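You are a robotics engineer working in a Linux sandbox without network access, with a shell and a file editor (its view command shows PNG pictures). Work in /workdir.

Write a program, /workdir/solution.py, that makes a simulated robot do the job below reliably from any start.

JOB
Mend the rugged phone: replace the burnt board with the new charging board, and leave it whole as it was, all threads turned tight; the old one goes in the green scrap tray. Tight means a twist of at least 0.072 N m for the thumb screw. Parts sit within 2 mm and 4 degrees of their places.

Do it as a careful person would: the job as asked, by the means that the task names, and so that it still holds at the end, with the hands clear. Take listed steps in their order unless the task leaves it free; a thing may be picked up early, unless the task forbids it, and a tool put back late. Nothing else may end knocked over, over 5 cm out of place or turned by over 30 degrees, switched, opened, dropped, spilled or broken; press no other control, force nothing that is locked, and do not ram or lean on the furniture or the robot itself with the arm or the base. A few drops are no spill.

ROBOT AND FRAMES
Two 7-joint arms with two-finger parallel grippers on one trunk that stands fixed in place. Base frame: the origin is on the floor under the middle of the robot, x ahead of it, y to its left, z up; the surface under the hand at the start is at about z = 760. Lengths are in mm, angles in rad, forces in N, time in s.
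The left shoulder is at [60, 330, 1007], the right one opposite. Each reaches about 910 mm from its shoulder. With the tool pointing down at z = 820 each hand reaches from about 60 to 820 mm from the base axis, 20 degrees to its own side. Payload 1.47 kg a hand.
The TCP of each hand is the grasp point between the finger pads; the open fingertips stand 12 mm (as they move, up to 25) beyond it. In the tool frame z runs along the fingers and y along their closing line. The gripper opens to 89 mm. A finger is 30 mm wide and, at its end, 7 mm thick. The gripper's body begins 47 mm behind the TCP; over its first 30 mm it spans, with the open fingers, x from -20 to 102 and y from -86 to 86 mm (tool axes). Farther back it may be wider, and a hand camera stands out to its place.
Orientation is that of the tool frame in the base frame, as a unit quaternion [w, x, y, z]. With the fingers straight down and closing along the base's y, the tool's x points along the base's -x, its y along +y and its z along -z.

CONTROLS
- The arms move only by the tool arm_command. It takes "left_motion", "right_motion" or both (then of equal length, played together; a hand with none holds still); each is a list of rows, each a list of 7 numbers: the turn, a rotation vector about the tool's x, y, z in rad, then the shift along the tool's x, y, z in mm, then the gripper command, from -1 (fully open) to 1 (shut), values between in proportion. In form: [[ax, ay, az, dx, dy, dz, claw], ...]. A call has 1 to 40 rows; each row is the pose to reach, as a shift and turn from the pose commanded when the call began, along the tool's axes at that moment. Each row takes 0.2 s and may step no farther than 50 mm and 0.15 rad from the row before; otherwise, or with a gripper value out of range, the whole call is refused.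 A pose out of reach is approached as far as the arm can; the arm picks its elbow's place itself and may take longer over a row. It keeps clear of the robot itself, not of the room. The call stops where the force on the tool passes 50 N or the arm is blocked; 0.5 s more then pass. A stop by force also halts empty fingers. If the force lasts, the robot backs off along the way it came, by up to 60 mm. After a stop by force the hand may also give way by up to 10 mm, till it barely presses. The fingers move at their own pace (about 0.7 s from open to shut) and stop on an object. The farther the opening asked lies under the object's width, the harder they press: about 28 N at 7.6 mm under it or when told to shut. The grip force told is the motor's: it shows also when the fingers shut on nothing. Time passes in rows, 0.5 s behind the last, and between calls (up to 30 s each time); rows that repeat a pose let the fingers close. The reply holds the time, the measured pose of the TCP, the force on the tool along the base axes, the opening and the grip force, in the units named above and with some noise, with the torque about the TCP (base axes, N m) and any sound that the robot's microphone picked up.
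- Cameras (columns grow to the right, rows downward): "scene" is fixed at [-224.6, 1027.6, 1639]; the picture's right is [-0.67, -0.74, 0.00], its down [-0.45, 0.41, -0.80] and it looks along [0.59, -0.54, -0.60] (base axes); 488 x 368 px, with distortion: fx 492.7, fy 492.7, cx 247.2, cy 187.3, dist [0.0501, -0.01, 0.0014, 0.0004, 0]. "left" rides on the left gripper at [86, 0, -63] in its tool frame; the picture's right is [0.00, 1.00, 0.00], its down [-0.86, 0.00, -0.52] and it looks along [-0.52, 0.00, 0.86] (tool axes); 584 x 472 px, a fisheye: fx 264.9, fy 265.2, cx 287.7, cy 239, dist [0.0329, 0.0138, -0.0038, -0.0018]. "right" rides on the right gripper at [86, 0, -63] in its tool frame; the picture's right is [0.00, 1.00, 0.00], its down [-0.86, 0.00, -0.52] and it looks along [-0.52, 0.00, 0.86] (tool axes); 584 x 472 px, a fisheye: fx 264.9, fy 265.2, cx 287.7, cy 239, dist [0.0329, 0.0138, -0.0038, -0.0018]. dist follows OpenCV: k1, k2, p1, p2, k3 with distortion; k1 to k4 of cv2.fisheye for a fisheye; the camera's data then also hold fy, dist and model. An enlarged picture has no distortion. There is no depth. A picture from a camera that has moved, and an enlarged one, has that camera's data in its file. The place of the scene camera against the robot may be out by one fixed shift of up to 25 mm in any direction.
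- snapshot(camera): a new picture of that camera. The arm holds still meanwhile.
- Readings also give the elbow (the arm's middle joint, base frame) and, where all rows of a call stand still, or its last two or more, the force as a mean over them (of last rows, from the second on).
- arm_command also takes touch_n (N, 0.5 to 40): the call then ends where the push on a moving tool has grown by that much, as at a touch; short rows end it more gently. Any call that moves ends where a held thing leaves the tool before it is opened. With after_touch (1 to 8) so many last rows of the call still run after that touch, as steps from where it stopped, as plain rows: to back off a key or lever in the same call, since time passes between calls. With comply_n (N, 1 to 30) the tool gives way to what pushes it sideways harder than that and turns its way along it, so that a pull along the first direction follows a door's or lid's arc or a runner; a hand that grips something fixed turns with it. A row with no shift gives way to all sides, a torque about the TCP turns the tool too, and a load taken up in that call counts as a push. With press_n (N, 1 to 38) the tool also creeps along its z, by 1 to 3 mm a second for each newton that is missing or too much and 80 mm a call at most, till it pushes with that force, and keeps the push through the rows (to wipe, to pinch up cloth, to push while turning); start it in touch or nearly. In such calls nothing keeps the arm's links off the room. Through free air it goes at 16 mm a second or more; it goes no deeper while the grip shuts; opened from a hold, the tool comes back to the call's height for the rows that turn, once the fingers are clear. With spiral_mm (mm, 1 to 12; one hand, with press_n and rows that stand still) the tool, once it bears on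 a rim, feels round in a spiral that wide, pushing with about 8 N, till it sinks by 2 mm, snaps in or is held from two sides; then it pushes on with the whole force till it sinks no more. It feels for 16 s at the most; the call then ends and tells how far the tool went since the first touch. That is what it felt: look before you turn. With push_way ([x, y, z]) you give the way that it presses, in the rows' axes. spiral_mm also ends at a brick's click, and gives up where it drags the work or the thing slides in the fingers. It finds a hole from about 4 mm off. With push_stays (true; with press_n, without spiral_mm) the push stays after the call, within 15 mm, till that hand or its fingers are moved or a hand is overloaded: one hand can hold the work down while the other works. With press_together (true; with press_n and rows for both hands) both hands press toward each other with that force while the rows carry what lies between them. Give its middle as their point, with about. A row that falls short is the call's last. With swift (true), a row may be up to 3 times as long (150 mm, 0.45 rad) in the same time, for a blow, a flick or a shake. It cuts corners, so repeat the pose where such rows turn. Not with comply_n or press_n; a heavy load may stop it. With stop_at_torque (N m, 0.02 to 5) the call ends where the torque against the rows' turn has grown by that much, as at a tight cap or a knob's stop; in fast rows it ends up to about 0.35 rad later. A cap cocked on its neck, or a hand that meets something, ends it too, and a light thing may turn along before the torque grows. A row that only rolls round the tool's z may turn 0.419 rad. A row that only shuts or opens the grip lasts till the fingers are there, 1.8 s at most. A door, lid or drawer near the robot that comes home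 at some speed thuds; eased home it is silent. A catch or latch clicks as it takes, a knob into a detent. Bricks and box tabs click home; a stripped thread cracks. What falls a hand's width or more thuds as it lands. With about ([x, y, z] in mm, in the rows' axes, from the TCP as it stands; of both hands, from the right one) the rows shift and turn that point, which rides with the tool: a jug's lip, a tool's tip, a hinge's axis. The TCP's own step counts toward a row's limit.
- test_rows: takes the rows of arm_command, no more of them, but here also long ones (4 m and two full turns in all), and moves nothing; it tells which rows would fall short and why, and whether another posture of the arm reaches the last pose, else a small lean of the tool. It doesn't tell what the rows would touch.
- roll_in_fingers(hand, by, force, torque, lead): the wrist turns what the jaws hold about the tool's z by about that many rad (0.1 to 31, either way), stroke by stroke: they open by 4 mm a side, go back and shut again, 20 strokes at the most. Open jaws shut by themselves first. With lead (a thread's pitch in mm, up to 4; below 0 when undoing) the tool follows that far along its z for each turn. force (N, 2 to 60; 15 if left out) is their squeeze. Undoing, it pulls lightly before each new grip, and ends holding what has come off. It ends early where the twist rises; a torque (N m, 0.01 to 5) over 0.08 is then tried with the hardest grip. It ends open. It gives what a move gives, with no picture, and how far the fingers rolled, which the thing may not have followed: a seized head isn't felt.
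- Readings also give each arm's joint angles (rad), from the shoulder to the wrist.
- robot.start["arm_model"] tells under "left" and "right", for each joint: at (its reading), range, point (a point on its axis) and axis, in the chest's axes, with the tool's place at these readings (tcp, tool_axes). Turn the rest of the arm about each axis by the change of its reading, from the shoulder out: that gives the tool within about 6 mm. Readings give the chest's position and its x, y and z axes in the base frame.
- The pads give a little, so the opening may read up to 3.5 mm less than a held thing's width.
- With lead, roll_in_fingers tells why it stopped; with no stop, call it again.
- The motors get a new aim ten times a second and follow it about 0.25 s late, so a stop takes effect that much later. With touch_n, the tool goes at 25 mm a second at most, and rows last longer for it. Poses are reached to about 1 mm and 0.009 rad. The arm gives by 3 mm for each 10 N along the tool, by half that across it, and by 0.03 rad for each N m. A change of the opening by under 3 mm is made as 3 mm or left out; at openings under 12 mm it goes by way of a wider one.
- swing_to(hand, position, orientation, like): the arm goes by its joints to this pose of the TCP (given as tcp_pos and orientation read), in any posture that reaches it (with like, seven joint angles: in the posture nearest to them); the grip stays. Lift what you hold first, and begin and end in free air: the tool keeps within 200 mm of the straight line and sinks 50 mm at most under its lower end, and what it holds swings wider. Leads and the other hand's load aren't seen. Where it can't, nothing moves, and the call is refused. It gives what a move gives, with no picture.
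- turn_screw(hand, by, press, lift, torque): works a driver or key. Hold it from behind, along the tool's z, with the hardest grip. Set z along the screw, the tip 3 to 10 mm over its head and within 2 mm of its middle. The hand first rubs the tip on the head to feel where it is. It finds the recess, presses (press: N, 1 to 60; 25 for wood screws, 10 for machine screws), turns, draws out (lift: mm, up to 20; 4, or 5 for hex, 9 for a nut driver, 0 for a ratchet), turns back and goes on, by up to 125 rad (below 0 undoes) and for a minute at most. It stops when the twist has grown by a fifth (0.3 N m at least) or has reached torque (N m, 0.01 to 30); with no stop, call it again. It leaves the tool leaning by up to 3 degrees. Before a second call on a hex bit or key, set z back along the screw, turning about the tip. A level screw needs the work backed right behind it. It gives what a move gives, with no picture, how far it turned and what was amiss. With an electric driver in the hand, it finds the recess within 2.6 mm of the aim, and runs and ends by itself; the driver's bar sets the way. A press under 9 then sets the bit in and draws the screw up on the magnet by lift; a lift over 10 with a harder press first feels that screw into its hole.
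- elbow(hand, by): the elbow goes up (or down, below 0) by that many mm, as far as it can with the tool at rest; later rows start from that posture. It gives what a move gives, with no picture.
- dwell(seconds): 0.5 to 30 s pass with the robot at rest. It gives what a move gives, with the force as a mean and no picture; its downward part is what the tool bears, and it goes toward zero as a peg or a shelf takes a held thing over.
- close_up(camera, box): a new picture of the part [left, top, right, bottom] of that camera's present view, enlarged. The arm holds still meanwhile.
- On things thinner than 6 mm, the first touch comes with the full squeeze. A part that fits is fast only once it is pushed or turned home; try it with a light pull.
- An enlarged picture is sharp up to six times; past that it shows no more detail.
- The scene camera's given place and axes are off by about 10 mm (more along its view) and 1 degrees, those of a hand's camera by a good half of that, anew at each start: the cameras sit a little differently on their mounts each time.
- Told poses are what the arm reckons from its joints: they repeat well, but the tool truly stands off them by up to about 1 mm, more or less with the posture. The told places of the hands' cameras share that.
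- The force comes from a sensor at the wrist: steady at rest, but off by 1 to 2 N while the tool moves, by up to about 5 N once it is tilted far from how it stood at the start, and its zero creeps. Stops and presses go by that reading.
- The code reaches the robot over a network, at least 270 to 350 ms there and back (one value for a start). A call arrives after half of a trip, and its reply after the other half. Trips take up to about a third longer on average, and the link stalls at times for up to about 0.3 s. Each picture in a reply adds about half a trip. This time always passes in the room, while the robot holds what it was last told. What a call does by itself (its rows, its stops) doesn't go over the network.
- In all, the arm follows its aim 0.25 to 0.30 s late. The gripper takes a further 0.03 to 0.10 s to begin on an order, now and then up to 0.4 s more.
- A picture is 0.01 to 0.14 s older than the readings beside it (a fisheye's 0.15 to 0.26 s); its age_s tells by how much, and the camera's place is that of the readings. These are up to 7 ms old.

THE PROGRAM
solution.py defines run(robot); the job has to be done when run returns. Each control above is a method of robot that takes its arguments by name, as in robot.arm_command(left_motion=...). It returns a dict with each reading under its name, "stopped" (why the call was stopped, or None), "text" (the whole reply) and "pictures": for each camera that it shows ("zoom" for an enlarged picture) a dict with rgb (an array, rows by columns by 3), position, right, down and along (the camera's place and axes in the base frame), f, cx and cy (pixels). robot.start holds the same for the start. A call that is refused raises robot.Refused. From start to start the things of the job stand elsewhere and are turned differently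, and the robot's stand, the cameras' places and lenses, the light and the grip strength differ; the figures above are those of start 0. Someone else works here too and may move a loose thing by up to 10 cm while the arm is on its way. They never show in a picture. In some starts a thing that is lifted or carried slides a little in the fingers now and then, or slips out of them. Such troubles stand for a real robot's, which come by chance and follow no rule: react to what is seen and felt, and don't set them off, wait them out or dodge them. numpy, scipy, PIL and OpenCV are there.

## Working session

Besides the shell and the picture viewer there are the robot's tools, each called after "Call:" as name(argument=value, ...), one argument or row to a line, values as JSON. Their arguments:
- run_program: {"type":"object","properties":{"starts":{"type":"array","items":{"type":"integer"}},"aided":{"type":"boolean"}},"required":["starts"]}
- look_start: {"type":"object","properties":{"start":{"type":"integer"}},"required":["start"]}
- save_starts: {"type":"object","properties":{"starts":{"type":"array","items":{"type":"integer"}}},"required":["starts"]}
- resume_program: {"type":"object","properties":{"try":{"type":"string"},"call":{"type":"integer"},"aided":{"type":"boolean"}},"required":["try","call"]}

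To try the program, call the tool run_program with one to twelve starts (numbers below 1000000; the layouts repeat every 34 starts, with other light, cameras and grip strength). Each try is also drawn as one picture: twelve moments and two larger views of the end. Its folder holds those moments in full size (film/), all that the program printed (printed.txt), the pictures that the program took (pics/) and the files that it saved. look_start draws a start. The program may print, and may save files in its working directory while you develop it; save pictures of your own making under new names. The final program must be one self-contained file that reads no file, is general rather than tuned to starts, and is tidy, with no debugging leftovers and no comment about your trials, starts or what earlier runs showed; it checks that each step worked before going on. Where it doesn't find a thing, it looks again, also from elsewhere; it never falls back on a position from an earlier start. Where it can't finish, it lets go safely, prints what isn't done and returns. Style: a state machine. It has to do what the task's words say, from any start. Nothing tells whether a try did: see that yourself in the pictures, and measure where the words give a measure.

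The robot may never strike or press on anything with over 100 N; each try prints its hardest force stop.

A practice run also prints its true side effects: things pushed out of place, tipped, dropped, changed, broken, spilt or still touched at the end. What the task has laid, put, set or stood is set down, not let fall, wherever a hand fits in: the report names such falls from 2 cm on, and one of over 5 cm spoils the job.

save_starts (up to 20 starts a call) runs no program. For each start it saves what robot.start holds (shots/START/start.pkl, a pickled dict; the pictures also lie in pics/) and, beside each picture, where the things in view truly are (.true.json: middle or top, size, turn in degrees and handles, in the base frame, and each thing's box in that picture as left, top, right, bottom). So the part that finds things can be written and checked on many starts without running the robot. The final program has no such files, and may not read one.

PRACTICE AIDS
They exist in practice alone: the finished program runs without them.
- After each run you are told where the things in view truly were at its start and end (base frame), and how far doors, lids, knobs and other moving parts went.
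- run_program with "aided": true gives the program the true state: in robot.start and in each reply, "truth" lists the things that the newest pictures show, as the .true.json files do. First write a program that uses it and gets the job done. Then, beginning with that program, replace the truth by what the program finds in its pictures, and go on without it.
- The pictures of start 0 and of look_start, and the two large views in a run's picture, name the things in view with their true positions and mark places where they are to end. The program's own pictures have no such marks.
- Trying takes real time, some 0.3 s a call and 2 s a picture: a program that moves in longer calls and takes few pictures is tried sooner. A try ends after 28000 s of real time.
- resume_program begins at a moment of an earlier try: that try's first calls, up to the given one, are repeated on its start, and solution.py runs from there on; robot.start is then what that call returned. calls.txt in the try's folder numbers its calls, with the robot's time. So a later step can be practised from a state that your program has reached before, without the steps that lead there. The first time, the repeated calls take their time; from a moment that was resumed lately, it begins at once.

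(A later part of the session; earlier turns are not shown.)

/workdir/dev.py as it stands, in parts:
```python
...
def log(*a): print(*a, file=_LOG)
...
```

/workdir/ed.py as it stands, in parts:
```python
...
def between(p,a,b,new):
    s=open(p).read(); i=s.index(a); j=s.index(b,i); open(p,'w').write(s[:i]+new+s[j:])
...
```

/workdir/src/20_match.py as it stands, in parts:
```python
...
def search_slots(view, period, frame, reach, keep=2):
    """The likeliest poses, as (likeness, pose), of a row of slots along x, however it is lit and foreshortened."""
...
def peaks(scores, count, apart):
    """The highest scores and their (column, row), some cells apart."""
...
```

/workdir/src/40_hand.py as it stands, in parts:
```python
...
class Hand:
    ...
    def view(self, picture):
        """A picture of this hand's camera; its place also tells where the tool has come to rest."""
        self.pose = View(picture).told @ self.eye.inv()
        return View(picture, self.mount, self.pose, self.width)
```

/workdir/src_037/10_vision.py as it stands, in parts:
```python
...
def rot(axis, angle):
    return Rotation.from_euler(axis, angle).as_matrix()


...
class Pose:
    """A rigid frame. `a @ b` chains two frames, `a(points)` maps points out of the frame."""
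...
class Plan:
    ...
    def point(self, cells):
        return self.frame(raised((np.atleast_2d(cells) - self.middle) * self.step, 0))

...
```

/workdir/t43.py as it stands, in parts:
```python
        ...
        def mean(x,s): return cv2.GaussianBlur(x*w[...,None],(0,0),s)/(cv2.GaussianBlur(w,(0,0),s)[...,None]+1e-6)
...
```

```bash
cd /workdir; grep -n "def search_slots" -A45 src/*.py; cat t63.py
```

```text
src/20_match.py:88:def search_slots(view, period, frame, reach, keep=2):
src/20_match.py-89-    """The likeliest poses, as (likeness, pose), of a row of slots along x, however it is lit and foreshortened."""
src/20_match.py-90-    step, turns = period / 4, np.radians(np.arange(0, 180, 9))
src/20_match.py-91-    plan = view.plan(frame, reach + 10, reach + 10, step)
src/20_match.py-92-    shade = np.log(plan.rgb.mean(2) + 20)
src/20_match.py-93-    ripple = cv2.GaussianBlur(shade, (0, 0), 0.5) - cv2.GaussianBlur(shade, (0, 0), 1.6)
src/20_match.py-94-    ripple *= plan.seen / (np.sqrt(cv2.GaussianBlur(ripple ** 2, (0, 0), 7 / step)) + 0.02)
src/20_match.py-95-    rows, columns = np.indices(shade.shape) * step
src/20_match.py-96-
src/20_match.py-97-    def echo(turn, scale):
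src/20_match.py-98-        phase = np.float32(2 * np.pi / (scale * period) * (rows * np.cos(turn) - columns * np.sin(turn)))
src/20_match.py-99-        return np.hypot(*(cv2.GaussianBlur(ripple * wave(phase), (0, 0), 5 / step) for wave in (np.cos, np.sin)))
src/20_match.py-100-
src/20_match.py-101-    echoes = np.array([np.max([echo(turn, scale) for scale in (0.7, 0.8, 0.9, 1, 1.12)], axis=0) for turn in turns])
src/20_match.py-102-    return [(likeness, Pose(plan.point((x, y))[0], frame.R @ rot("z", turns[echoes[:, y, x].argmax()])))
src/20_match.py-103-            for likeness, (x, y) in peaks(echoes.max(0), keep, 20 / step)]
src/20_match.py-104-
src/20_match.py-105-
src/20_match.py-106-class Lines:
src/20_match.py-107-    """The lines that a view shows round a point, sorted by direction: they give away things of bare metal."""
src/20_match.py-108-
src/20_match.py-109-    STEP, WAYS = 0.3, 12
src/20_match.py-110-
src/20_match.py-111-    def __init__(self, view, around, reach, radius, boxes):
src/20_match.py-112-        """For a thing of some radius within reach of the line of sight to a point; `boxes` are left out."""
src/20_match.py-113-        ray = unit(around - view.camera.p)
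src/20_match.py-114-        across = unit(np.cross(ray, view.camera.R[:, 1]))
src/20_match.py-115-        self.view, self.span, self.rim = view, int(reach / self.STEP), int(radius / self.STEP)
src/20_match.py-116-        half = (self.span + self.rim) * self.STEP
src/20_match.py-117-        self.plan = view.plan(Pose(around, np.c_[across, np.cross(ray, across), ray]), half, half, self.STEP / 2)
src/20_match.py-118-        down, right = np.gradient(cv2.GaussianBlur(np.log(self.plan.rgb + 30), (0, 0), 1.4), axis=(0, 1))
src/20_match.py-119-        slopes = (np.linalg.norm(x * down - y * right, axis=2) for x, y in disc(0, 0, 1, 2 * self.WAYS)[:self.WAYS])
src/20_match.py-120-        strong = np.float32([cv2.GaussianBlur(slope / (slope + 0.03), (0, 0), 1)[::2, ::2] for slope in slopes])
src/20_match.py-121-        self.maps = np.r_[strong - 0.7 * np.roll(strong, self.WAYS // 2, 0) - 0.1, [0.15 - 0.7 * strong.max(0)]]
src/20_match.py-122-        far = 2 * self.plan.points[::2, ::2].reshape(-1, 3) - view.camera.p
src/20_match.py-123-        covered = np.any([view.hidden(far, 1), *(view.behind(*box, far) for box in boxes)], axis=0)
src/20_match.py-124-        self.maps *= self.plan.seen[::2, ::2] & ~covered.reshape(strong.shape[1:])
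src/20_match.py-125-        rgb, inner = self.plan.rgb[::2, ::2], slice(self.rim, -self.rim)
src/20_match.py-126-        grey = np.clip(3.9 - 12.5 * np.ptp(rgb, axis=2) / (rgb.max(2) + 20), 0, 1)
src/20_match.py-127-        self.metal = np.minimum(3 * cv2.GaussianBlur(grey, (0, 0), 3 / self.STEP), 1)[inner, inner]
src/20_match.py-128-
src/20_match.py-129-    def cells(self, points):
src/20_match.py-130-        eye, frame = self.view.camera.p, self.plan.frame
src/20_match.py-131-        scale = (frame.p - eye) @ frame.R[:, 2] / ((points - eye) @ frame.R[:, 2])
src/20_match.py-132-        return self.plan.cell(eye + scale[:, None] * (points - eye)) / 2
src/20_match.py-133-
from vlib import *
sp=Part("speaker", SPEAKER_PATTERN, 0.5, (30, 27), 12.0, two_way=True); sp.pose=Pose.level(0,0,0,-1.5)
for run,truth,first in (('040_start159',(536,-420,777),228),('040_start164',(535,-228,778),245)):
    L=open(f'runs/{run}/log.txt').read(); k=L.index('nowhere in sight'); last=int(re.findall(r'#(\d+)',L[:k])[-1])
    truth=np.array(truth,float)
    for n,st,mk,f,w in shots(run):
        if not first<=n<=last: continue
        v=mk(); uv=v.project(truth)
        span=v.rgb.shape[0]/v.pixels_per_mm(truth)
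        if span<150 or not v.inside(uv,20)[0] or v.hidden(truth[None])[0]: continue
        c=v.at_height(v.camera.p+v.camera.R[:,2],780); reach=min(span/2-30,170)
        t=time.time()
        r=search_slots(v,3.19,Pose(c),reach,3)
        d=[np.linalg.norm((v.at_height(p.p,778)-truth)[:2]) for l,p in r]
        print(run[-3:],n,v.rgb.shape,v.camera.p.round(),'px/mm %.1f'%(v.pixels_per_mm(truth)),[(round(l,2),round(x)) for (l,p),x in zip(r,d)],'%.1fs'%(time.time()-t))
        if d[0]<14:
            q=sp.recognise(v,r[0][1]); print('     ',ps(r[0][1]),'->',q and ps(q))
```

```bash
cd /workdir; cat > e1.py <<'EOF'
from ed import *
between(M, "def search_slots(", "class Lines:", '''def search_slots(view, period, frame, reach, keep=2):
    """The likeliest poses, as (likeness, pose), of a row of slots along x, however it is lit and foreshortened."""
    step, turns = period / 4, np.radians(np.arange(0, 180, 10))
    plan = view.plan(frame, reach + 10, reach + 10, step)
    shade = np.log(plan.rgb.mean(2) + 20)
    ripple = (cv2.GaussianBlur(shade, (0, 0), 0.5) - cv2.GaussianBlur(shade, (0, 0), 1.6)) * plan.seen
    rows, columns = (np.indices((49, 49)) - 24) * step

    def echo(turn, scale):
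        across, along = rows * np.cos(turn) - columns * np.sin(turn), rows * np.sin(turn) + columns * np.cos(turn)
        window = np.exp(-((across / 7) ** 2 + (along / 3.5) ** 2) / 2)
        waves = (wave(2 * np.pi * across / (scale * period)) * window / window.sum() for wave in (np.cos, np.sin))
        return np.hypot(*(cv2.filter2D(ripple, -1, np.float32(wave)) for wave in waves))

    echoes = np.array([np.max([echo(turn, scale) for scale in (0.7, 0.8, 0.9, 1, 1.12)], axis=0) for turn in turns])
    clearest = echoes.max(0) / (np.sqrt(cv2.GaussianBlur(ripple ** 2, (0, 0), 7 / step)) + 0.02)
    return [(likeness, Pose(plan.point((x, y))[0], frame.R @ rot("z", turns[echoes[:, y, x].argmax()])))
            for likeness, (x, y) in peaks(clearest, keep, 20 / step)]


''')
EOF
cat ed.py; python3 e1.py; sed -n 80,112p src/20_match.py; python3 t63.py
```

```text
def sub(p,a,b):
    s=open(p).read(); assert s.count(a)==1,(p,a,s.count(a)); open(p,'w').write(s.replace(a,b))
def between(p,a,b,new):
    s=open(p).read(); i=s.index(a); j=s.index(b,i); open(p,'w').write(s[:i]+new+s[j:])
V,M,P,H,B,J=['src/%s.py'%n for n in '10_vision 20_match 30_parts 40_hand 50_bench 60_job'.split()]
                   for x, y in disc(0, 0, 1, 32)], axis=0)
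    inner = cv2.getStructuringElement(cv2.MORPH_ELLIPSE, (2 * int(cells - 3.5 * blur) + 1,) * 2)
    likeness = rim - cv2.filter2D(strength(np.hypot(across, down)), -1, inner / inner.sum())
    likeness[~plan.seen | (np.linalg.norm(plan.points - frame.p, axis=2) > reach)] = -1
    _, best, _, cell = cv2.minMaxLoc(likeness)
    return best, Pose(plan.point(cell)[0], frame.R)


def search_slots(view, period, frame, reach, keep=2):
    """The likeliest poses, as (likeness, pose), of a row of slots along x, however it is lit and foreshortened."""
    step, turns = period / 4, np.radians(np.arange(0, 180, 10))
    plan = view.plan(frame, reach + 10, reach + 10, step)
    shade = np.log(plan.rgb.mean(2) + 20)
    ripple = (cv2.GaussianBlur(shade, (0, 0), 0.5) - cv2.GaussianBlur(shade, (0, 0), 1.6)) * plan.seen
    rows, columns = (np.indices((49, 49)) - 24) * step

    def echo(turn, scale):
        across, along = rows * np.cos(turn) - columns * np.sin(turn), rows * np.sin(turn) + columns * np.cos(turn)
        window = np.exp(-((across / 7) ** 2 + (along / 3.5) ** 2) / 2)
        waves = (wave(2 * np.pi * across / (scale * period)) * window / window.sum() for wave in (np.cos, np.sin))
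        return np.hypot(*(cv2.filter2D(ripple, -1, np.float32(wave)) for wave in waves))

    echoes = np.array([np.max([echo(turn, scale) for scale in (0.7, 0.8, 0.9, 1, 1.12)], axis=0) for turn in turns])
    clearest = echoes.max(0) / (np.sqrt(cv2.GaussianBlur(ripple ** 2, (0, 0), 7 / step)) + 0.02)
    return [(likeness, Pose(plan.point((x, y))[0], frame.R @ rot("z", turns[echoes[:, y, x].argmax()])))
            for likeness, (x, y) in peaks(clearest, keep, 20 / step)]


class Lines:
    """The lines that a view shows round a point, sorted by direction: they give away things of bare metal."""

    STEP, WAYS = 0.3, 12

159 228 (584, 584, 3) [ 534. -273.  938.] px/mm 2.5 [(0.34, 69), (0.26, 144), (0.25, 147)] 1.4s
159 235 (584, 584, 3) [ 533. -273. 1048.] px/mm 1.1 [(0.3, 72), (0.29, 49), (0.27, 120)] 3.6s
159 242 (584, 584, 3) [ 533. -273. 1148.] px/mm 0.7 [(0.2, 30), (0.2, 5), (0.18, 206)] 3.5s
159 249 (584, 584, 3) [ 642. -359. 1093.] px/mm 1.1 [(0.48, 5), (0.33, 126), (0.32, 220)] 3.4s
      [ 541.97 -418.88  780.  ] yaw 130.00 tilt 0.00 -> None
159 254 (584, 584, 3) [ 642. -359. 1093.] px/mm 0.9 [(0.43, 5), (0.3, 202), (0.3, 319)] 3.3s
      [ 541.16 -418.86  780.  ] yaw 130.00 tilt 0.00 -> None
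159 278 (584, 584, 3) [ 643. -168. 1092.] px/mm 0.8 [(0.32, 69), (0.3, 215), (0.3, 408)] 3.2s
164 245 (584, 584, 3) [ 573. -112.  941.] px/mm 2.7 [(0.37, 5), (0.36, 60), (0.28, 33)] 0.4s
      [ 537.08 -231.12  780.  ] yaw 80.00 tilt 0.00 -> [ 531.3  -227.94  778.9 ] yaw -102.93 tilt 33.44
164 252 (584, 584, 3) [ 573. -111. 1050.] px/mm 1.2 [(0.5, 2), (0.35, 62), (0.32, 21)] 3.0s
      [ 534.77 -229.52  780.  ] yaw 80.00 tilt 0.00 -> None
164 259 (584, 584, 3) [ 573. -111. 1150.] px/mm 0.7 [(0.39, 10), (0.27, 11), (0.25, 66)] 3.0s
      [ 543.05 -232.86  780.  ] yaw 70.00 tilt 0.00 -> None
164 266 (584, 584, 3) [ 642. -172. 1094.] px/mm 1.1 [(0.46, 5), (0.33, 168), (0.33, 103)] 3.0s
      [ 538.76 -232.13  780.  ] yaw 90.00 tilt 0.00 -> None
164 271 (584, 584, 3) [ 642. -172. 1094.] px/mm 0.9 [(0.4, 7), (0.34, 160), (0.34, 103)] 2.9s
      [ 540.36 -232.94  780.  ] yaw 90.00 tilt 0.00 -> None
```

```bash
cd /workdir; python3 build.py final; python3 lint.py | grep -v UNUSED; wc solution.py; cat src/00_head.py src/30_parts.py
```

```text
1892 lines
ATTR never read {'back_to'}
UNDEFINED set()
 1892 10914 92701 solution.py
"""Replaces the burnt charging board of a rugged phone.

The left hand fetches the new board; the right hand opens the phone, swaps the boards and closes it again.
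Every part is found in the hand cameras' pictures before it is taken and checked there after it is set down.
Lengths are in mm, angles in rad, forces in N.
"""
from collections import Counter, namedtuple
from enum import Enum
from itertools import combinations, product

import cv2
import numpy as np
from scipy import ndimage
from scipy.optimize import least_squares
from scipy.spatial.transform import Rotation

# ---------------------------------------------------------------- the parts
# A part's frame lies on its top face. x runs along the phone towards its speaker end, z points up.

TABLE = 760.0
HOLDER_TOP, PHONE_TOP = TABLE + 19.0, TABLE + 35.0
POSTS = (-77.0, 77.0)                           # where the screws go
HEAD, AROUND_HEAD, ON_HEAD = 14.0, 23.0, 5.0    # a screw head's width, and the openings round it and on it
PITCH, THREAD = 0.7, 30.0                       # mm a turn; rad from tight to free
LEAD = PITCH / (2 * np.pi)

ORANGE, SLATE, GREY, WHITE = (215, 110, 55), (65, 65, 70), (115, 115, 130), (210, 210, 220)
BLACK, BLUE, BRASS, YELLOW = (30, 28, 30), (55, 75, 135), (190, 150, 50), (210, 190, 45)
RED, GREEN, OLIVE = (185, 70, 70), (40, 130, 70), (75, 75, 40)

SHELL_PATTERN = Pattern(
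    [Patch(chamfered(-86, 86, -38, 38, 8), 0, ORANGE), Patch(rectangle(-25, 25, -9, 9), 0, SLATE),
     Patch(chamfered(-68.95, -51.05, 0.05, 29.95, 3.2), 0.2, SLATE, ORANGE)]
    + [Patch(rectangle(x - 1.22, x + 1.22, y, y + 18), 0.7, SLATE, ORANGE)
       for x in -34.76 + 8 * np.arange(13) for y in (-32, 14)]
    + [Patch(disc(x, 0, 12), 0, None) for x in POSTS], spacing=3.0)

PHONE_PATTERN = Pattern(
    [Patch(rectangle(-72, -38, -27, 27), -11, BLUE), Patch(rectangle(-68, -56, -26, -4), -9.55, WHITE, BLUE)]
    + [Patch(rectangle(-67, -57, y - 5, y + 5), -5.35, WHITE) for y in (8, 21)]
    + [Patch(disc(-62.1, y, 3.25, 12), -5.35, BLACK, WHITE) for y in (8, 21)]
    + [Patch(disc(x, 0, 4.55), -1.8, BRASS) for x in POSTS]
    + [Patch(disc(x, 0, 2.2, 16), -1.8, BLACK, BRASS) for x in POSTS], spacing=2.0)

BATTERY_PATTERN = Pattern(
    [Patch(rectangle(-33, 31.5, -27, 27), 0, YELLOW), Patch(rectangle(-30, 30, -25, 25), 0, WHITE, YELLOW),
     Patch(rectangle(-33.5, -30.5, -12, 12), 0, RED), Patch(rectangle(-13, 12, -19, -13.5), 0, GREY),
     Patch(rectangle(-19, 18, 2.5, 8), 0, (150, 150, 165)), Patch(rectangle(-23, 23, 11, 17), 0, (150, 150, 165))],
    spacing=2.0)

GRILLE = 3.19   # from slot to slot
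SPEAKER_PATTERN = Pattern(
    [Patch(rectangle(-14, 14, -27, 27), 0, GREY), Patch(rectangle(-28, -14, -20, 20), 0, GREY),
     Patch(rectangle(-7.95, 7.95, -16.95, 16.95), 0, WHITE, GREY)]
    + [Patch(rectangle(-5.95, 5.95, y - 0.78, y + 0.78), 0, SLATE, WHITE) for y in GRILLE * np.arange(-4.5, 5)],
    spacing=1.5)


def board_pattern(colour, marks, against=None):
    return Pattern([Patch(rectangle(-11.58, 11.58, -23.58, 23.58), -3, colour, against), *marks,
                    Patch(rectangle(-9.9, 1.9, -21.9, -12.1), -0.3, WHITE, SLATE),
                    Patch(disc(-4, 16, 5), -0.1, WHITE, SLATE)], spacing=1.2)


NEW_BOARD_PATTERN = board_pattern(GREEN, [Patch(rectangle(4.7, 11.7, -4, 4), -1.0, WHITE, SLATE),
                                          Patch(rectangle(-8, -1, -6, 8), -2, SLATE)], against=(66, 46, 56))
OLD_BOARD_PATTERN = board_pattern(OLIVE, [Patch(disc(*blot), -1, BLACK) for blot in
                                          ((4, 0, 7), (-2, -6, 7), (5, 9, 5), (6, -12, 4))])
SPARE_PATTERN = Pattern([Patch(rectangle(-30, 30, -36, 36), 0, WHITE), *NEW_BOARD_PATTERN.patches], spacing=3.0)


# The tool's pose in a part's frame, the width that it then holds, and how wide the fingers open round it.
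Grip = namedtuple("Grip", "pose width opening")


def level_grip(x, depth, width, opening):
    return Grip(Pose((x, 0, tip_length(width) - depth), pointing_down(0)), width, opening)


def corner_grip(corner, yaw, lean, width, opening):
    """A grip by a leaning hand, given by the point between the fingertips' lowest corners."""
    axes = pointing_down(yaw, lean)
    return Grip(Pose(corner - axes @ (-15, 0, tip_length(width)), axes), width, opening)


def board_side_grip(lean, along=0.0):
    """A board taken across its narrow width, by a hand that leans as far as its reach needs."""
    corner = (0, along - 2 / np.tan(lean), -5.4 - 4 * np.sin(lean))
    return corner_grip(corner, -np.pi / 2, lean, 24, 31 if along else 36)


# Only a finger's corner fits between the guides at a board's ends. The hand may lean either way along the phone.
BOARD_END_GRIPS = (corner_grip((3, 0, -5.4), 0, 0.35, 48, 56), corner_grip((-4.5, 0, -5.4), np.pi, 0.4, 48, 56))

ALL_ROUND = np.radians(np.arange(0, 360, 9))
NEARLY = np.radians(np.arange(-12, 13, 3))
EITHER_WAY = np.r_[NEARLY, NEARLY + np.pi]
ROUGHLY = np.radians([-12, -4, 4, 12, 168, 176, 184, 192])


class Part:
    """A thing to be found and, but for the phone itself, to be handled."""

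    frailty, from_edge = 1.5, 70.0      # how easily it is upset where it is parked; how far in from the table's edge

    def __init__(self, name, pattern, grain, size, height, seat=(0, 0, 0), entry=0, grip=None, rest=None, repeat=0,
                 two_way=False):
        self.name, self.pattern = name, pattern
        self.grain, self.repeat = grain, repeat             # a cell size that resolves its pattern; its period along x
        self.two_way = two_way                              # its pattern looks much the same either way round
        self.size, self.height = np.array(size), height     # half its length and width; its whole height
        self.radius = float(np.hypot(*size))
        self.rest = rest or Pose((0, 0, height))            # how it lies on a flat surface
        self.seat, self.entry = Pose(seat), entry           # its place in the phone; how deep it sinks in there
        self.leeway = max(1.2, 0.3 * entry)                 # it counts as in if it stops no higher than this
        self.grip = grip                                    # how the right hand takes it
        self.pose = self.berth = None                       # where it was last seen; where it is parked
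        self.snags = self.misses = 0                        # how often the fingers met something beside it; or nothing

    @property
    def room(self):
        """Half the length and width that it takes up with the open fingers round it."""
        return np.maximum(self.size, (24, self.grip.opening / 2 + 13) if self.grip else 0)

    def lies_on_table(self):
        return abs(self.pose.p[2] - TABLE - self.rest.p[2]) < 4 and abs(self.pose.tilt - self.rest.tilt) < 0.1

    def settled(self):
        """Its pose without the slight tilt that a single view may pretend."""
        if self.pose.tilt < 0.1 or abs(self.pose.tilt - self.rest.tilt) < 0.1:
            return self.pose.level_frame() @ Pose(R=self.rest.R if self.pose.tilt > 0.1 else None)
        return self.pose

    def seek(self, close_up, frame, reach, others):
        """Its pose anywhere within reach of a frame, or None. The likeliest places get a closer look."""
        for _, guess in self.guesses(close_up(frame.p, reach + self.radius), frame, reach):
            if self.size[0] > 20 or all(np.linalg.norm(guess.p - other.pose.p) > 15 for other in others):
                pose = self.recognise(close_up(guess.p, self.radius + 12), guess)
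                if pose:
                    return pose
        return None

    def guesses(self, view, frame, reach):
        return search(view, self.pattern, frame, reach, ALL_ROUND, max(2 * self.grain, reach / 130), keep=4)

    def match(self, view, frame, reach, turns=NEARLY, doubt=FREE):
        """Its pose near a frame as a view shows it, or None."""
        reaches = self.grain * np.array([2, 1.3, 0.8, 0.5])
        guesses = search(view, self.pattern, frame, reach, turns, self.grain, keep=2)
        fits = [fit([view], self.pattern, guess, doubt, reaches)
                for likeness, guess in guesses if likeness > max(0.25, 0.85 * guesses[0][0])]
        if fits and self.repeat:
            best = max(fits, key=lambda result: result[1])[0]
            fits += [fit([view], self.pattern, best @ Pose((x, 0, 0)), doubt, reaches[2:])
                     for x in (-self.repeat, self.repeat)]
        pose, agreement = max(fits, key=lambda result: result[1], default=(None, 0))
        return pose if agreement > 0.7 else None

    def recognise(self, view, guess):
        """Its pose near a rough guess, or None. It may lie on top of something, or lean against it."""
        ray = (guess.p - view.camera.p) / (guess.p - view.camera.p)[2]
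        planes = [guess.moved(ray * higher) @ Pose(R=rotvec((x, y, 0)))
                  for higher in (-6, 9, 24) for x, y in ((0, 0), *disc(0, 0, 0.5, 8))]
        found = [search(view, self.pattern, plane, 10, ROUGHLY, 1.5 * self.grain, keep=1)[0] for plane in planes]
        for plane in [guess] + [pose for _, pose in sorted(found, key=lambda result: -result[0])[:3]]:
            pose = self.match(view, plane, 12, EITHER_WAY)
            if pose and pose.tilt < 1.0 and TABLE < pose.p[2] < PHONE_TOP + 35:
                flipped = self.two_way and abs(wrap(pose.yaw - self.pose.yaw)) > np.pi / 2
                return pose @ Pose(R=rot("z", np.pi * flipped))
        return None

    def measure(self, view, expected, reach, doubt=FREE):
        """Its pose near the expected one, or None. It is truest if the part lies in the expected plane."""
        pose = self.match(view, expected, reach, doubt=doubt)
        if pose:
            offset = expected.inv() @ pose
            if abs(offset.p[2]) < 2.2 and offset.tilt < np.clip(1.5 / max(self.size), 0.03, 0.07):
                flat, agreement = fit([view], self.pattern, expected @ offset.level_frame().at_height(0), LEVEL)
                return flat if agreement > 0.82 else pose
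        return pose


class Speaker(Part):
    """Its grille is bright only while it lies about level; otherwise the slots give it away."""

    def guesses(self, view, frame, reach):
        return super().guesses(view, frame, reach)[:3] + search_slots(view, GRILLE, frame, reach)


# How a screw rests: its tilt, which sends its tip along x; the height of the middle of its top; the grip on it.
# A toppled one is taken with the fingers' very corners, so that they keep off the table as it is stood up again.
Stance = namedtuple("Stance", "tilt height grip")
STANDING = Stance(0.0, 16.0, level_grip(0, 7.8, HEAD, AROUND_HEAD))
LEANING = Stance(0.86, 11.8, level_grip(-8, 11.0, HEAD, 27))
LYING = Stance(np.pi / 2, 7.0, level_grip(-6, 6.2, HEAD, 27))
HEAD_DOWN = Stance(np.pi, 0.0, level_grip(-10, -0.8, HEAD, 27))


def screw_lines(eye):
    """What shows of a screw from a place in its own frame: points, and the way a line runs through each, if any."""
    lines = [(radius * x, radius * y, z, -y, x, 0) for radius, z in ((6.25, 0), (7, -0.9), (7, -9), (1.2, -15.6))
             for x, y in disc(0, 0, 1, 8 + int(4 * radius))]
    lines += [(x, y, 0, 0, 0, 0) for radius in (1.5, 4) for x, y in disc(0, 0, radius, 10)]
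    for radius, heights, count in ((7.15, np.arange(-7.5, -1, 1.2), 6), (1.85, np.arange(-14.7, -9, 0.6), 2)):
        angles = np.arctan2(eye[1], eye[0]) + np.linspace(-1.55, 1.55, count)
        lines += [(radius * np.cos(a), radius * np.sin(a), z, 0, 0, 1) for z in heights for a in angles]
    points, ways = np.hsplit(np.array(lines), 2)
    x, y, z = (points + np.arange(0.5, 20, 0.5)[:, None, None] * unit(eye - points)).T
    solid = (z < -0.1) & (z > -15.5) & (np.hypot(x, y) < np.where(z > -8.9, np.minimum(6 - z, 6.85), 1.1))
    return points[~solid.any(1)], ways[~solid.any(1)]


def search_screw(view, around, reach, others=()):
    """The likeliest (likeness, stance, pose) of a screw near a point, on the table, the holder or the phone."""
    boxes = [(other.pose, [[*-other.size, -other.height], [*other.size, 0]]) for other in others]
    lines = Lines(view, around, reach, 16, boxes)
    found = []
    for stance, ground in product((STANDING, LEANING, LYING, HEAD_DOWN), (TABLE, HOLDER_TOP, PHONE_TOP)):
        for yaw in np.radians(np.arange(-180, 180, 12 if stance in (LEANING, LYING) else 360)):
            axes = rot("z", yaw) @ rot("y", -stance.tilt)
            to_top = 6 * axes[:, 2]
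            height = ground + stance.height - to_top[2]
            body = Pose(view.at_height(around, height) + to_top, axes)
            points, ways = screw_lines(body.inv()(view.camera.p))
            likeness, middle = lines.best_place(body(points), ways @ axes.T)
            found.append((likeness, stance, Pose.level(*view.at_height(middle, height) + to_top, yaw)))
    return max(found, key=lambda result: result[0])


class Screw(Part):
    """A thumb screw. Out of the phone it is stood on its flat tip. Its frame stays level however it rests."""

    TOP, TILE = 6.3, 92.0       # the radius of its flat top; how wide a stretch one picture shows sharply enough
    frailty, from_edge = 6.0, 160.0

    def __init__(self, name, x):
        super().__init__(name, None, 0, (7, 7), 16.0, (x, 0, 10 + LEAD * THREAD), 2.7)
        self.assume(STANDING)
        self.fast, self.tight = True, False     # it is in its thread; it has been tightened afresh
        self.undone = 0.0                       # how far it is turned back from tight

    def assume(self, stance):
        self.stance, self.grip, self.rest = stance, stance.grip, Pose((0, 0, stance.height))

    def other_grips(self):
        """Grips on its head from each side that has one, by a hand that leans more and more."""
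        head = (4.5 * np.sin(self.stance.tilt), 0, self.stance.grip.pose.p[2] - tip_length(HEAD))
        sides = np.radians(np.arange(0, 360, 180 if self.stance in (LEANING, LYING) else 30))
        return [corner_grip(head + rot("z", yaw) @ (5, 0, 0), yaw, lean, HEAD, self.stance.grip.opening)
                for lean in (0, 0.15, 0.3, 0.45) for yaw in sides]

    def accept(self, likeness, stance, pose):
        """Takes on the stance of a match and gives its pose, unless it is a poor one."""
        if likeness < 0.2:
            return None
        self.assume(stance)
        return pose if stance in (LEANING, LYING) else Pose.level(*pose.p, self.pose.yaw)

    def seek(self, close_up, frame, reach, others):
        count = int(2 * reach / self.TILE) + 1
        half, small = reach / count, [other for other in others if other.radius < 50]
        tiles = [frame((x, y, 0)) for x, y in product(half * np.arange(1 - count, count, 2), repeat=2)]
        found = [search_screw(close_up(tile, half + 16), tile, half + 3, small) for tile in tiles]
        return self.accept(*max(found, key=lambda result: result[0]))

    def measure(self, view, expected, reach, doubt=FREE):
        if doubt is HELD:
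            return self.measure_held(view, expected, reach)
        pose = self.accept(*search_screw(view, expected.p, reach + 4))
        return pose and (self.find_top(view, pose, 2) or pose)

    def measure_held(self, view, expected, reach):
        """A held screw that seems to have shifted far has slid down the fingers instead."""
        pose = self.find_top(view, expected, reach)
        if pose and np.linalg.norm(pose.p - expected.p) > 1.2:
            ray = pose.p - view.camera.p
            pose = pose.moved(ray * ((expected.p - pose.p)[:2] @ ray[:2]) / (ray[:2] @ ray[:2]))
        return pose

    def find_top(self, view, frame, reach):
        """Its exact pose by its flat top, if that faces up."""
        likeness, pose = search_disc(view, self.TOP, frame, reach)
        return pose if self.stance is STANDING and likeness > 0.45 else None
```

```bash
cd /workdir; cat src/40_hand.py
```

```text
# ---------------------------------------------------------------- the hands

CLEAR = PHONE_TOP + 75.0     # a TCP height at which empty fingers pass over everything low on the bench


class Setback(Exception):
    """A step did not work out; it may be tried again, or the job may go back to an earlier state."""

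    def __init__(self, reason, back_to=None):
        super().__init__(reason)
        self.back_to = back_to


class Hand:
    """One arm with its gripper and camera."""

    ROLL_LIMIT = 2.72
    ELBOW_UP = (-0.26, -0.75, 0.0, 2.45, 0.0, 1.44, -1.83)     # the joints at rest; from here none meets its stop

    def __init__(self, robot, side):
        self.robot, self.side = robot, side
        self.sign = 1 if side == "left" else -1
        self.shoulder = np.array([60.0, 330.0 * self.sign, 1007.0])
        self.lens = robot.start["pictures"][side]
        self.read(robot.start)
        self.eye = self.pose.inv() @ View(self.lens).told
        self.mount = Pose()
        self.opening, self.stuck = OPEN, False
        self.load = self.hold = self.held_by = None    # the part in the fingers, its pose in the tool, the grip

    def read(self, reply, aim=None):
        """Takes in a reply's readings and tells why its call was stopped, if it was.

        The tool scatters round the pose commanded, so that one is tracked, as a running mean of the readings.
        """
        w, x, y, z = reply[self.side + "_orientation"]
        self.pose = Pose(reply[self.side + "_tcp_pos"], Rotation.from_quat([x, y, z, w]).as_matrix())
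        self.width = reply[self.side + "_width"]
        self.force = np.array(reply.get(self.side + "_mean force", reply[self.side + "_ft_force"]), float)
        joints = reply[self.side + "_joint angles"]
        self.wrist, self.twisted = joints[6], abs(joints[2]) > 0.3 or abs(joints[4]) > 1.0
        self.at_rest = False
        stopped = reply.get("stopped")
        miss = (aim or self.pose).inv() @ self.pose
        if aim and not stopped and np.linalg.norm(miss.p) < 4 and miss.angle < 0.04:
            self.readings += 1
            self.aim = aim.nudged(np.r_[miss.p, miss.turn] / min(self.readings, 6))
            return None
        self.aim, self.readings = self.pose, 1
        return stopped or (aim and "it fell short")

    def reaches(self, pose, spare=6.0):
        """Whether the arm reaches a pose, or each of a stack of poses that share their axes."""
        x, y, along = (pose.R.T @ (self.shoulder - pose((0, 0, -246.7))).T)
        return np.hypot(along, np.hypot(x, y) - 76.0) <= 649.0 - spare

    def turns_to(self, pose):
        """Whether the wrist stays well off its stops at a pose."""
        return np.abs(self.heading(pose) - self.bearing(pose.p) - self.sign * np.pi) < self.ROLL_LIMIT - 0.3

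    def bearing(self, point):
        return np.arctan2(point[..., 1] - self.shoulder[1], point[..., 0] - self.shoulder[0])

    def heading(self, pose, wrist=0.0):
        """A pose's yaw, counted on the turn of the wrist that lies nearest to the given one."""
        near = self.bearing(pose.p) + self.sign * (np.pi + wrist)
        return near + wrap(np.arctan2(-pose.R[0, 1], pose.R[1, 1]) - near)

    def send(self, steps, **options):
        """Plays rows of [turn, shift]; tells why they were stopped, if they were."""
        claw = float(np.clip(1 - 2 * self.opening / OPEN, -1, 1))
        rows = [[*map(float, step), claw] for step in steps]
        reply = self.robot.arm_command(**{self.side + "_motion": rows}, **options)
        return self.read(reply, self.aim @ Pose(rows[-1][3:6], rotvec(rows[-1][:3])))

    def move(self, *targets, pace=45.0, **options):
        """Goes through the targets in straight lines, turning the way that keeps the wrist off its stops."""
        poses, start, yaw = [], self.aim, self.heading(self.aim, self.wrist)
        for target in targets:
            turn = self.heading(target) - yaw
            if abs(wrap(turn)) < 0.1:
                turn = wrap(turn)
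            bend = Pose(R=start.R.T @ rot("z", -turn) @ target.R).turn
            count = int(max(np.linalg.norm(target.p - start.p) / pace, (abs(turn) + np.linalg.norm(bend)) / 0.14)) + 1
            poses += [Pose(start.p + t * (target.p - start.p), rot("z", t * turn) @ start.R @ rotvec(t * bend))
                      for t in np.arange(1, count + 1) / count]
            start, yaw = target, yaw + turn
        base = self.aim
        for first in range(0, len(poses), 21):
            steps = [base.inv() @ pose for pose in poses[first:first + 21]]
            stopped = self.send([[*step.turn, *step.p] for step in steps], **options)
            if stopped:
                return stopped
            base = base @ steps[-1]
        return None

    def go(self, *targets, pace=45.0):
        """A move through free air that has to arrive."""
        stopped = self.move(*targets, pace=pace)
        self.check_load()
        self.stuck = np.linalg.norm(self.pose.p - targets[-1].p) > 8
        if self.stuck:
            raise Setback(f"the {self.side} hand did not get there ({stopped})")

    def travel(self, target, height, pace=45.0):
        """Goes to a pose by way of a level path on which the TCP keeps at or above `height`."""
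        if np.linalg.norm(target.p[:2] - self.aim.p[:2]) < 12:
            return self.go(target, pace=pace)
        corners = [pose.at_height(height) for pose in (self.aim, target) if pose.p[2] < height - 2]
        return self.go(*corners, target, pace=pace)

    def retire(self):
        """Goes up and back to its own side, and rests there with the elbow up."""
        rest, self.stuck = Pose((320, 400 * self.sign, 1040), pointing_down(self.sign * np.pi / 2)), False
        if np.linalg.norm(self.pose.p - rest.p) > 10:
            if self.pose.p[2] < CLEAR:
                self.rise(CLEAR - self.pose.p[2], pace=40)
            self.opening = OPEN
            x, y, _ = self.pose.p
            self.move(Pose((min(x, 380), self.sign * max(self.sign * y, -100), 1020), self.pose.R), rest)
        if self.twisted or np.linalg.norm(self.pose.p - rest.p) > 10:
            swung = any(self.swing(rest.moved((ahead, 0, 0))) for ahead in (0, 100, -60))
            if not swung and np.linalg.norm(self.pose.p - rest.p) > 100:
                raise Setback(f"the {self.side} arm finds no way back")

    def swing(self, pose):
        """Goes to a pose by the joints, ending with the elbow up; tells whether there was a way."""
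        x, y, z, w = Rotation.from_matrix(pose.R).as_quat().tolist()
        try:
            self.read(self.robot.swing_to(hand=self.side, position=pose.p.tolist(), orientation=[w, x, y, z],
                                          like=list(self.ELBOW_UP)))
        except self.robot.Refused:
            return False
        return True

    def climb(self, by, pace, **options):
        """Straight up (or down, below 0) without turning; tells whether it was stopped."""
        count = min(int(abs(by) / pace) + 1, 40)
        start, readings, shift = self.aim, self.readings, self.aim.R.T @ UP * by
        stopped = self.send([[0, 0, 0, *(shift * k / count)] for k in range(1, count + 1)], **options)
        if stopped and np.linalg.norm((self.pose.p - start.p)[:2]) < 2:
            self.aim, self.readings = start.at_height(self.pose.p[2]), readings
        self.check_load()
        return bool(stopped)

    def rise(self, by, pace=20.0):
        self.climb(by, pace)

    def sink(self, by, touch, pace=1.2):
        """Straight down till it touches something; tells whether it did."""
        return self.climb(-by, pace, touch_n=touch)

    def roll(self, angle, sink=0.0, pace=0.41, regrip=None, **options):
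        """Turns about the tool's z, after setting the fingers to a new opening if one is given."""
        count = min(int(abs(angle) / pace) + 1, 39)
        steps = [[0, 0, angle * k / count, 0, 0, sink * k / count] for k in range(1, count + 1)]
        if regrip is not None:
            self.opening = regrip
            steps.insert(0, np.zeros(6))
        return self.send(steps, **options)

    def roll_left(self, way):
        """How far the tool can still roll one way (1 or -1) about its z."""
        return way * self.ROLL_LIMIT + self.sign * self.wrist

    def grip(self, opening):
        self.opening = opening
        self.send([np.zeros(6)])

    def settle(self):
        """Waits till the arm has stopped creeping."""
        if not self.at_rest:
            self.send([np.zeros(6)] * 2)
        self.at_rest = True

    def weigh(self):
        """The load that hangs on the tool, as a mean over a moment at rest."""
        self.send([np.zeros(6)] * 4)
        self.at_rest = True
        return -self.force[2]

    def feel_round(self, width, force):
        """Presses down and feels round in a spiral till what it holds drops into a recess; tells how far it sank."""
        before = self.pose.p[2]
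        self.send([np.zeros(6)] * 2, press_n=force, spiral_mm=width, push_way=(-self.aim.R[2]).tolist())
        self.check_load()
        return before - self.pose.p[2]

    def drag(self, shift, force=3):
        """Presses down and moves sideways, taking along what lies under the fingertips."""
        self.move(self.aim.moved(shift), pace=2.5, press_n=force, push_way=(-self.aim.R[2]).tolist())

    def is_held_down(self, idle, pull):
        """Tries what the fingers grip with a light pull of some mm, and eases it back if it is fast."""
        self.rise(pull, pace=1)
        fast = self.weigh() - idle > 0.9
        if fast:
            self.sink(pull + 0.5, touch=3, pace=1)
        return fast

    def check_load(self):
        """Raises a setback if the part has left the fingers."""
        part = self.load
        if part and self.width < self.held_by.width - 3:
            part.pose, self.load = (self.pose @ self.hold).level_frame(), None
            raise Setback(f"the {part.name} slipped out of the fingers")

    def looking_from(self, place, axes):
        """The tool's pose that puts the camera at a place."""
        return Pose(place - axes @ self.eye.p, axes)

    def snapshot(self):
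        self.settle()
        return self.view(self.robot.snapshot(camera=self.side)["pictures"][self.side])

    def close_up(self, point, radius):
        """An enlarged picture of what lies within a radius of a point."""
        self.settle()
        ahead = View(self.lens)
        uv = ahead.project(point + raised(disc(0, 0, radius), 0), self.pose @ self.eye @ self.mount)
        size = np.array(ahead.rgb.shape[1::-1])
        low, high = np.clip(uv.min(0), 0, size - 40), np.clip(uv.max(0), 40, size)
        half = min(max((high - low).max() / 2, 30), size.min() / 2)
        middle = np.clip((low + high) / 2, half, size - half)
        box = [int(v) for v in (*(middle - half), *(middle + half))]
        return self.view(self.robot.close_up(camera=self.side, box=box)["pictures"]["zoom"])

    def view(self, picture):
        """A picture of this hand's camera; its place also tells where the tool has come to rest."""
        self.pose = View(picture).told @ self.eye.inv()
        return View(picture, self.mount, self.pose, self.width)
```

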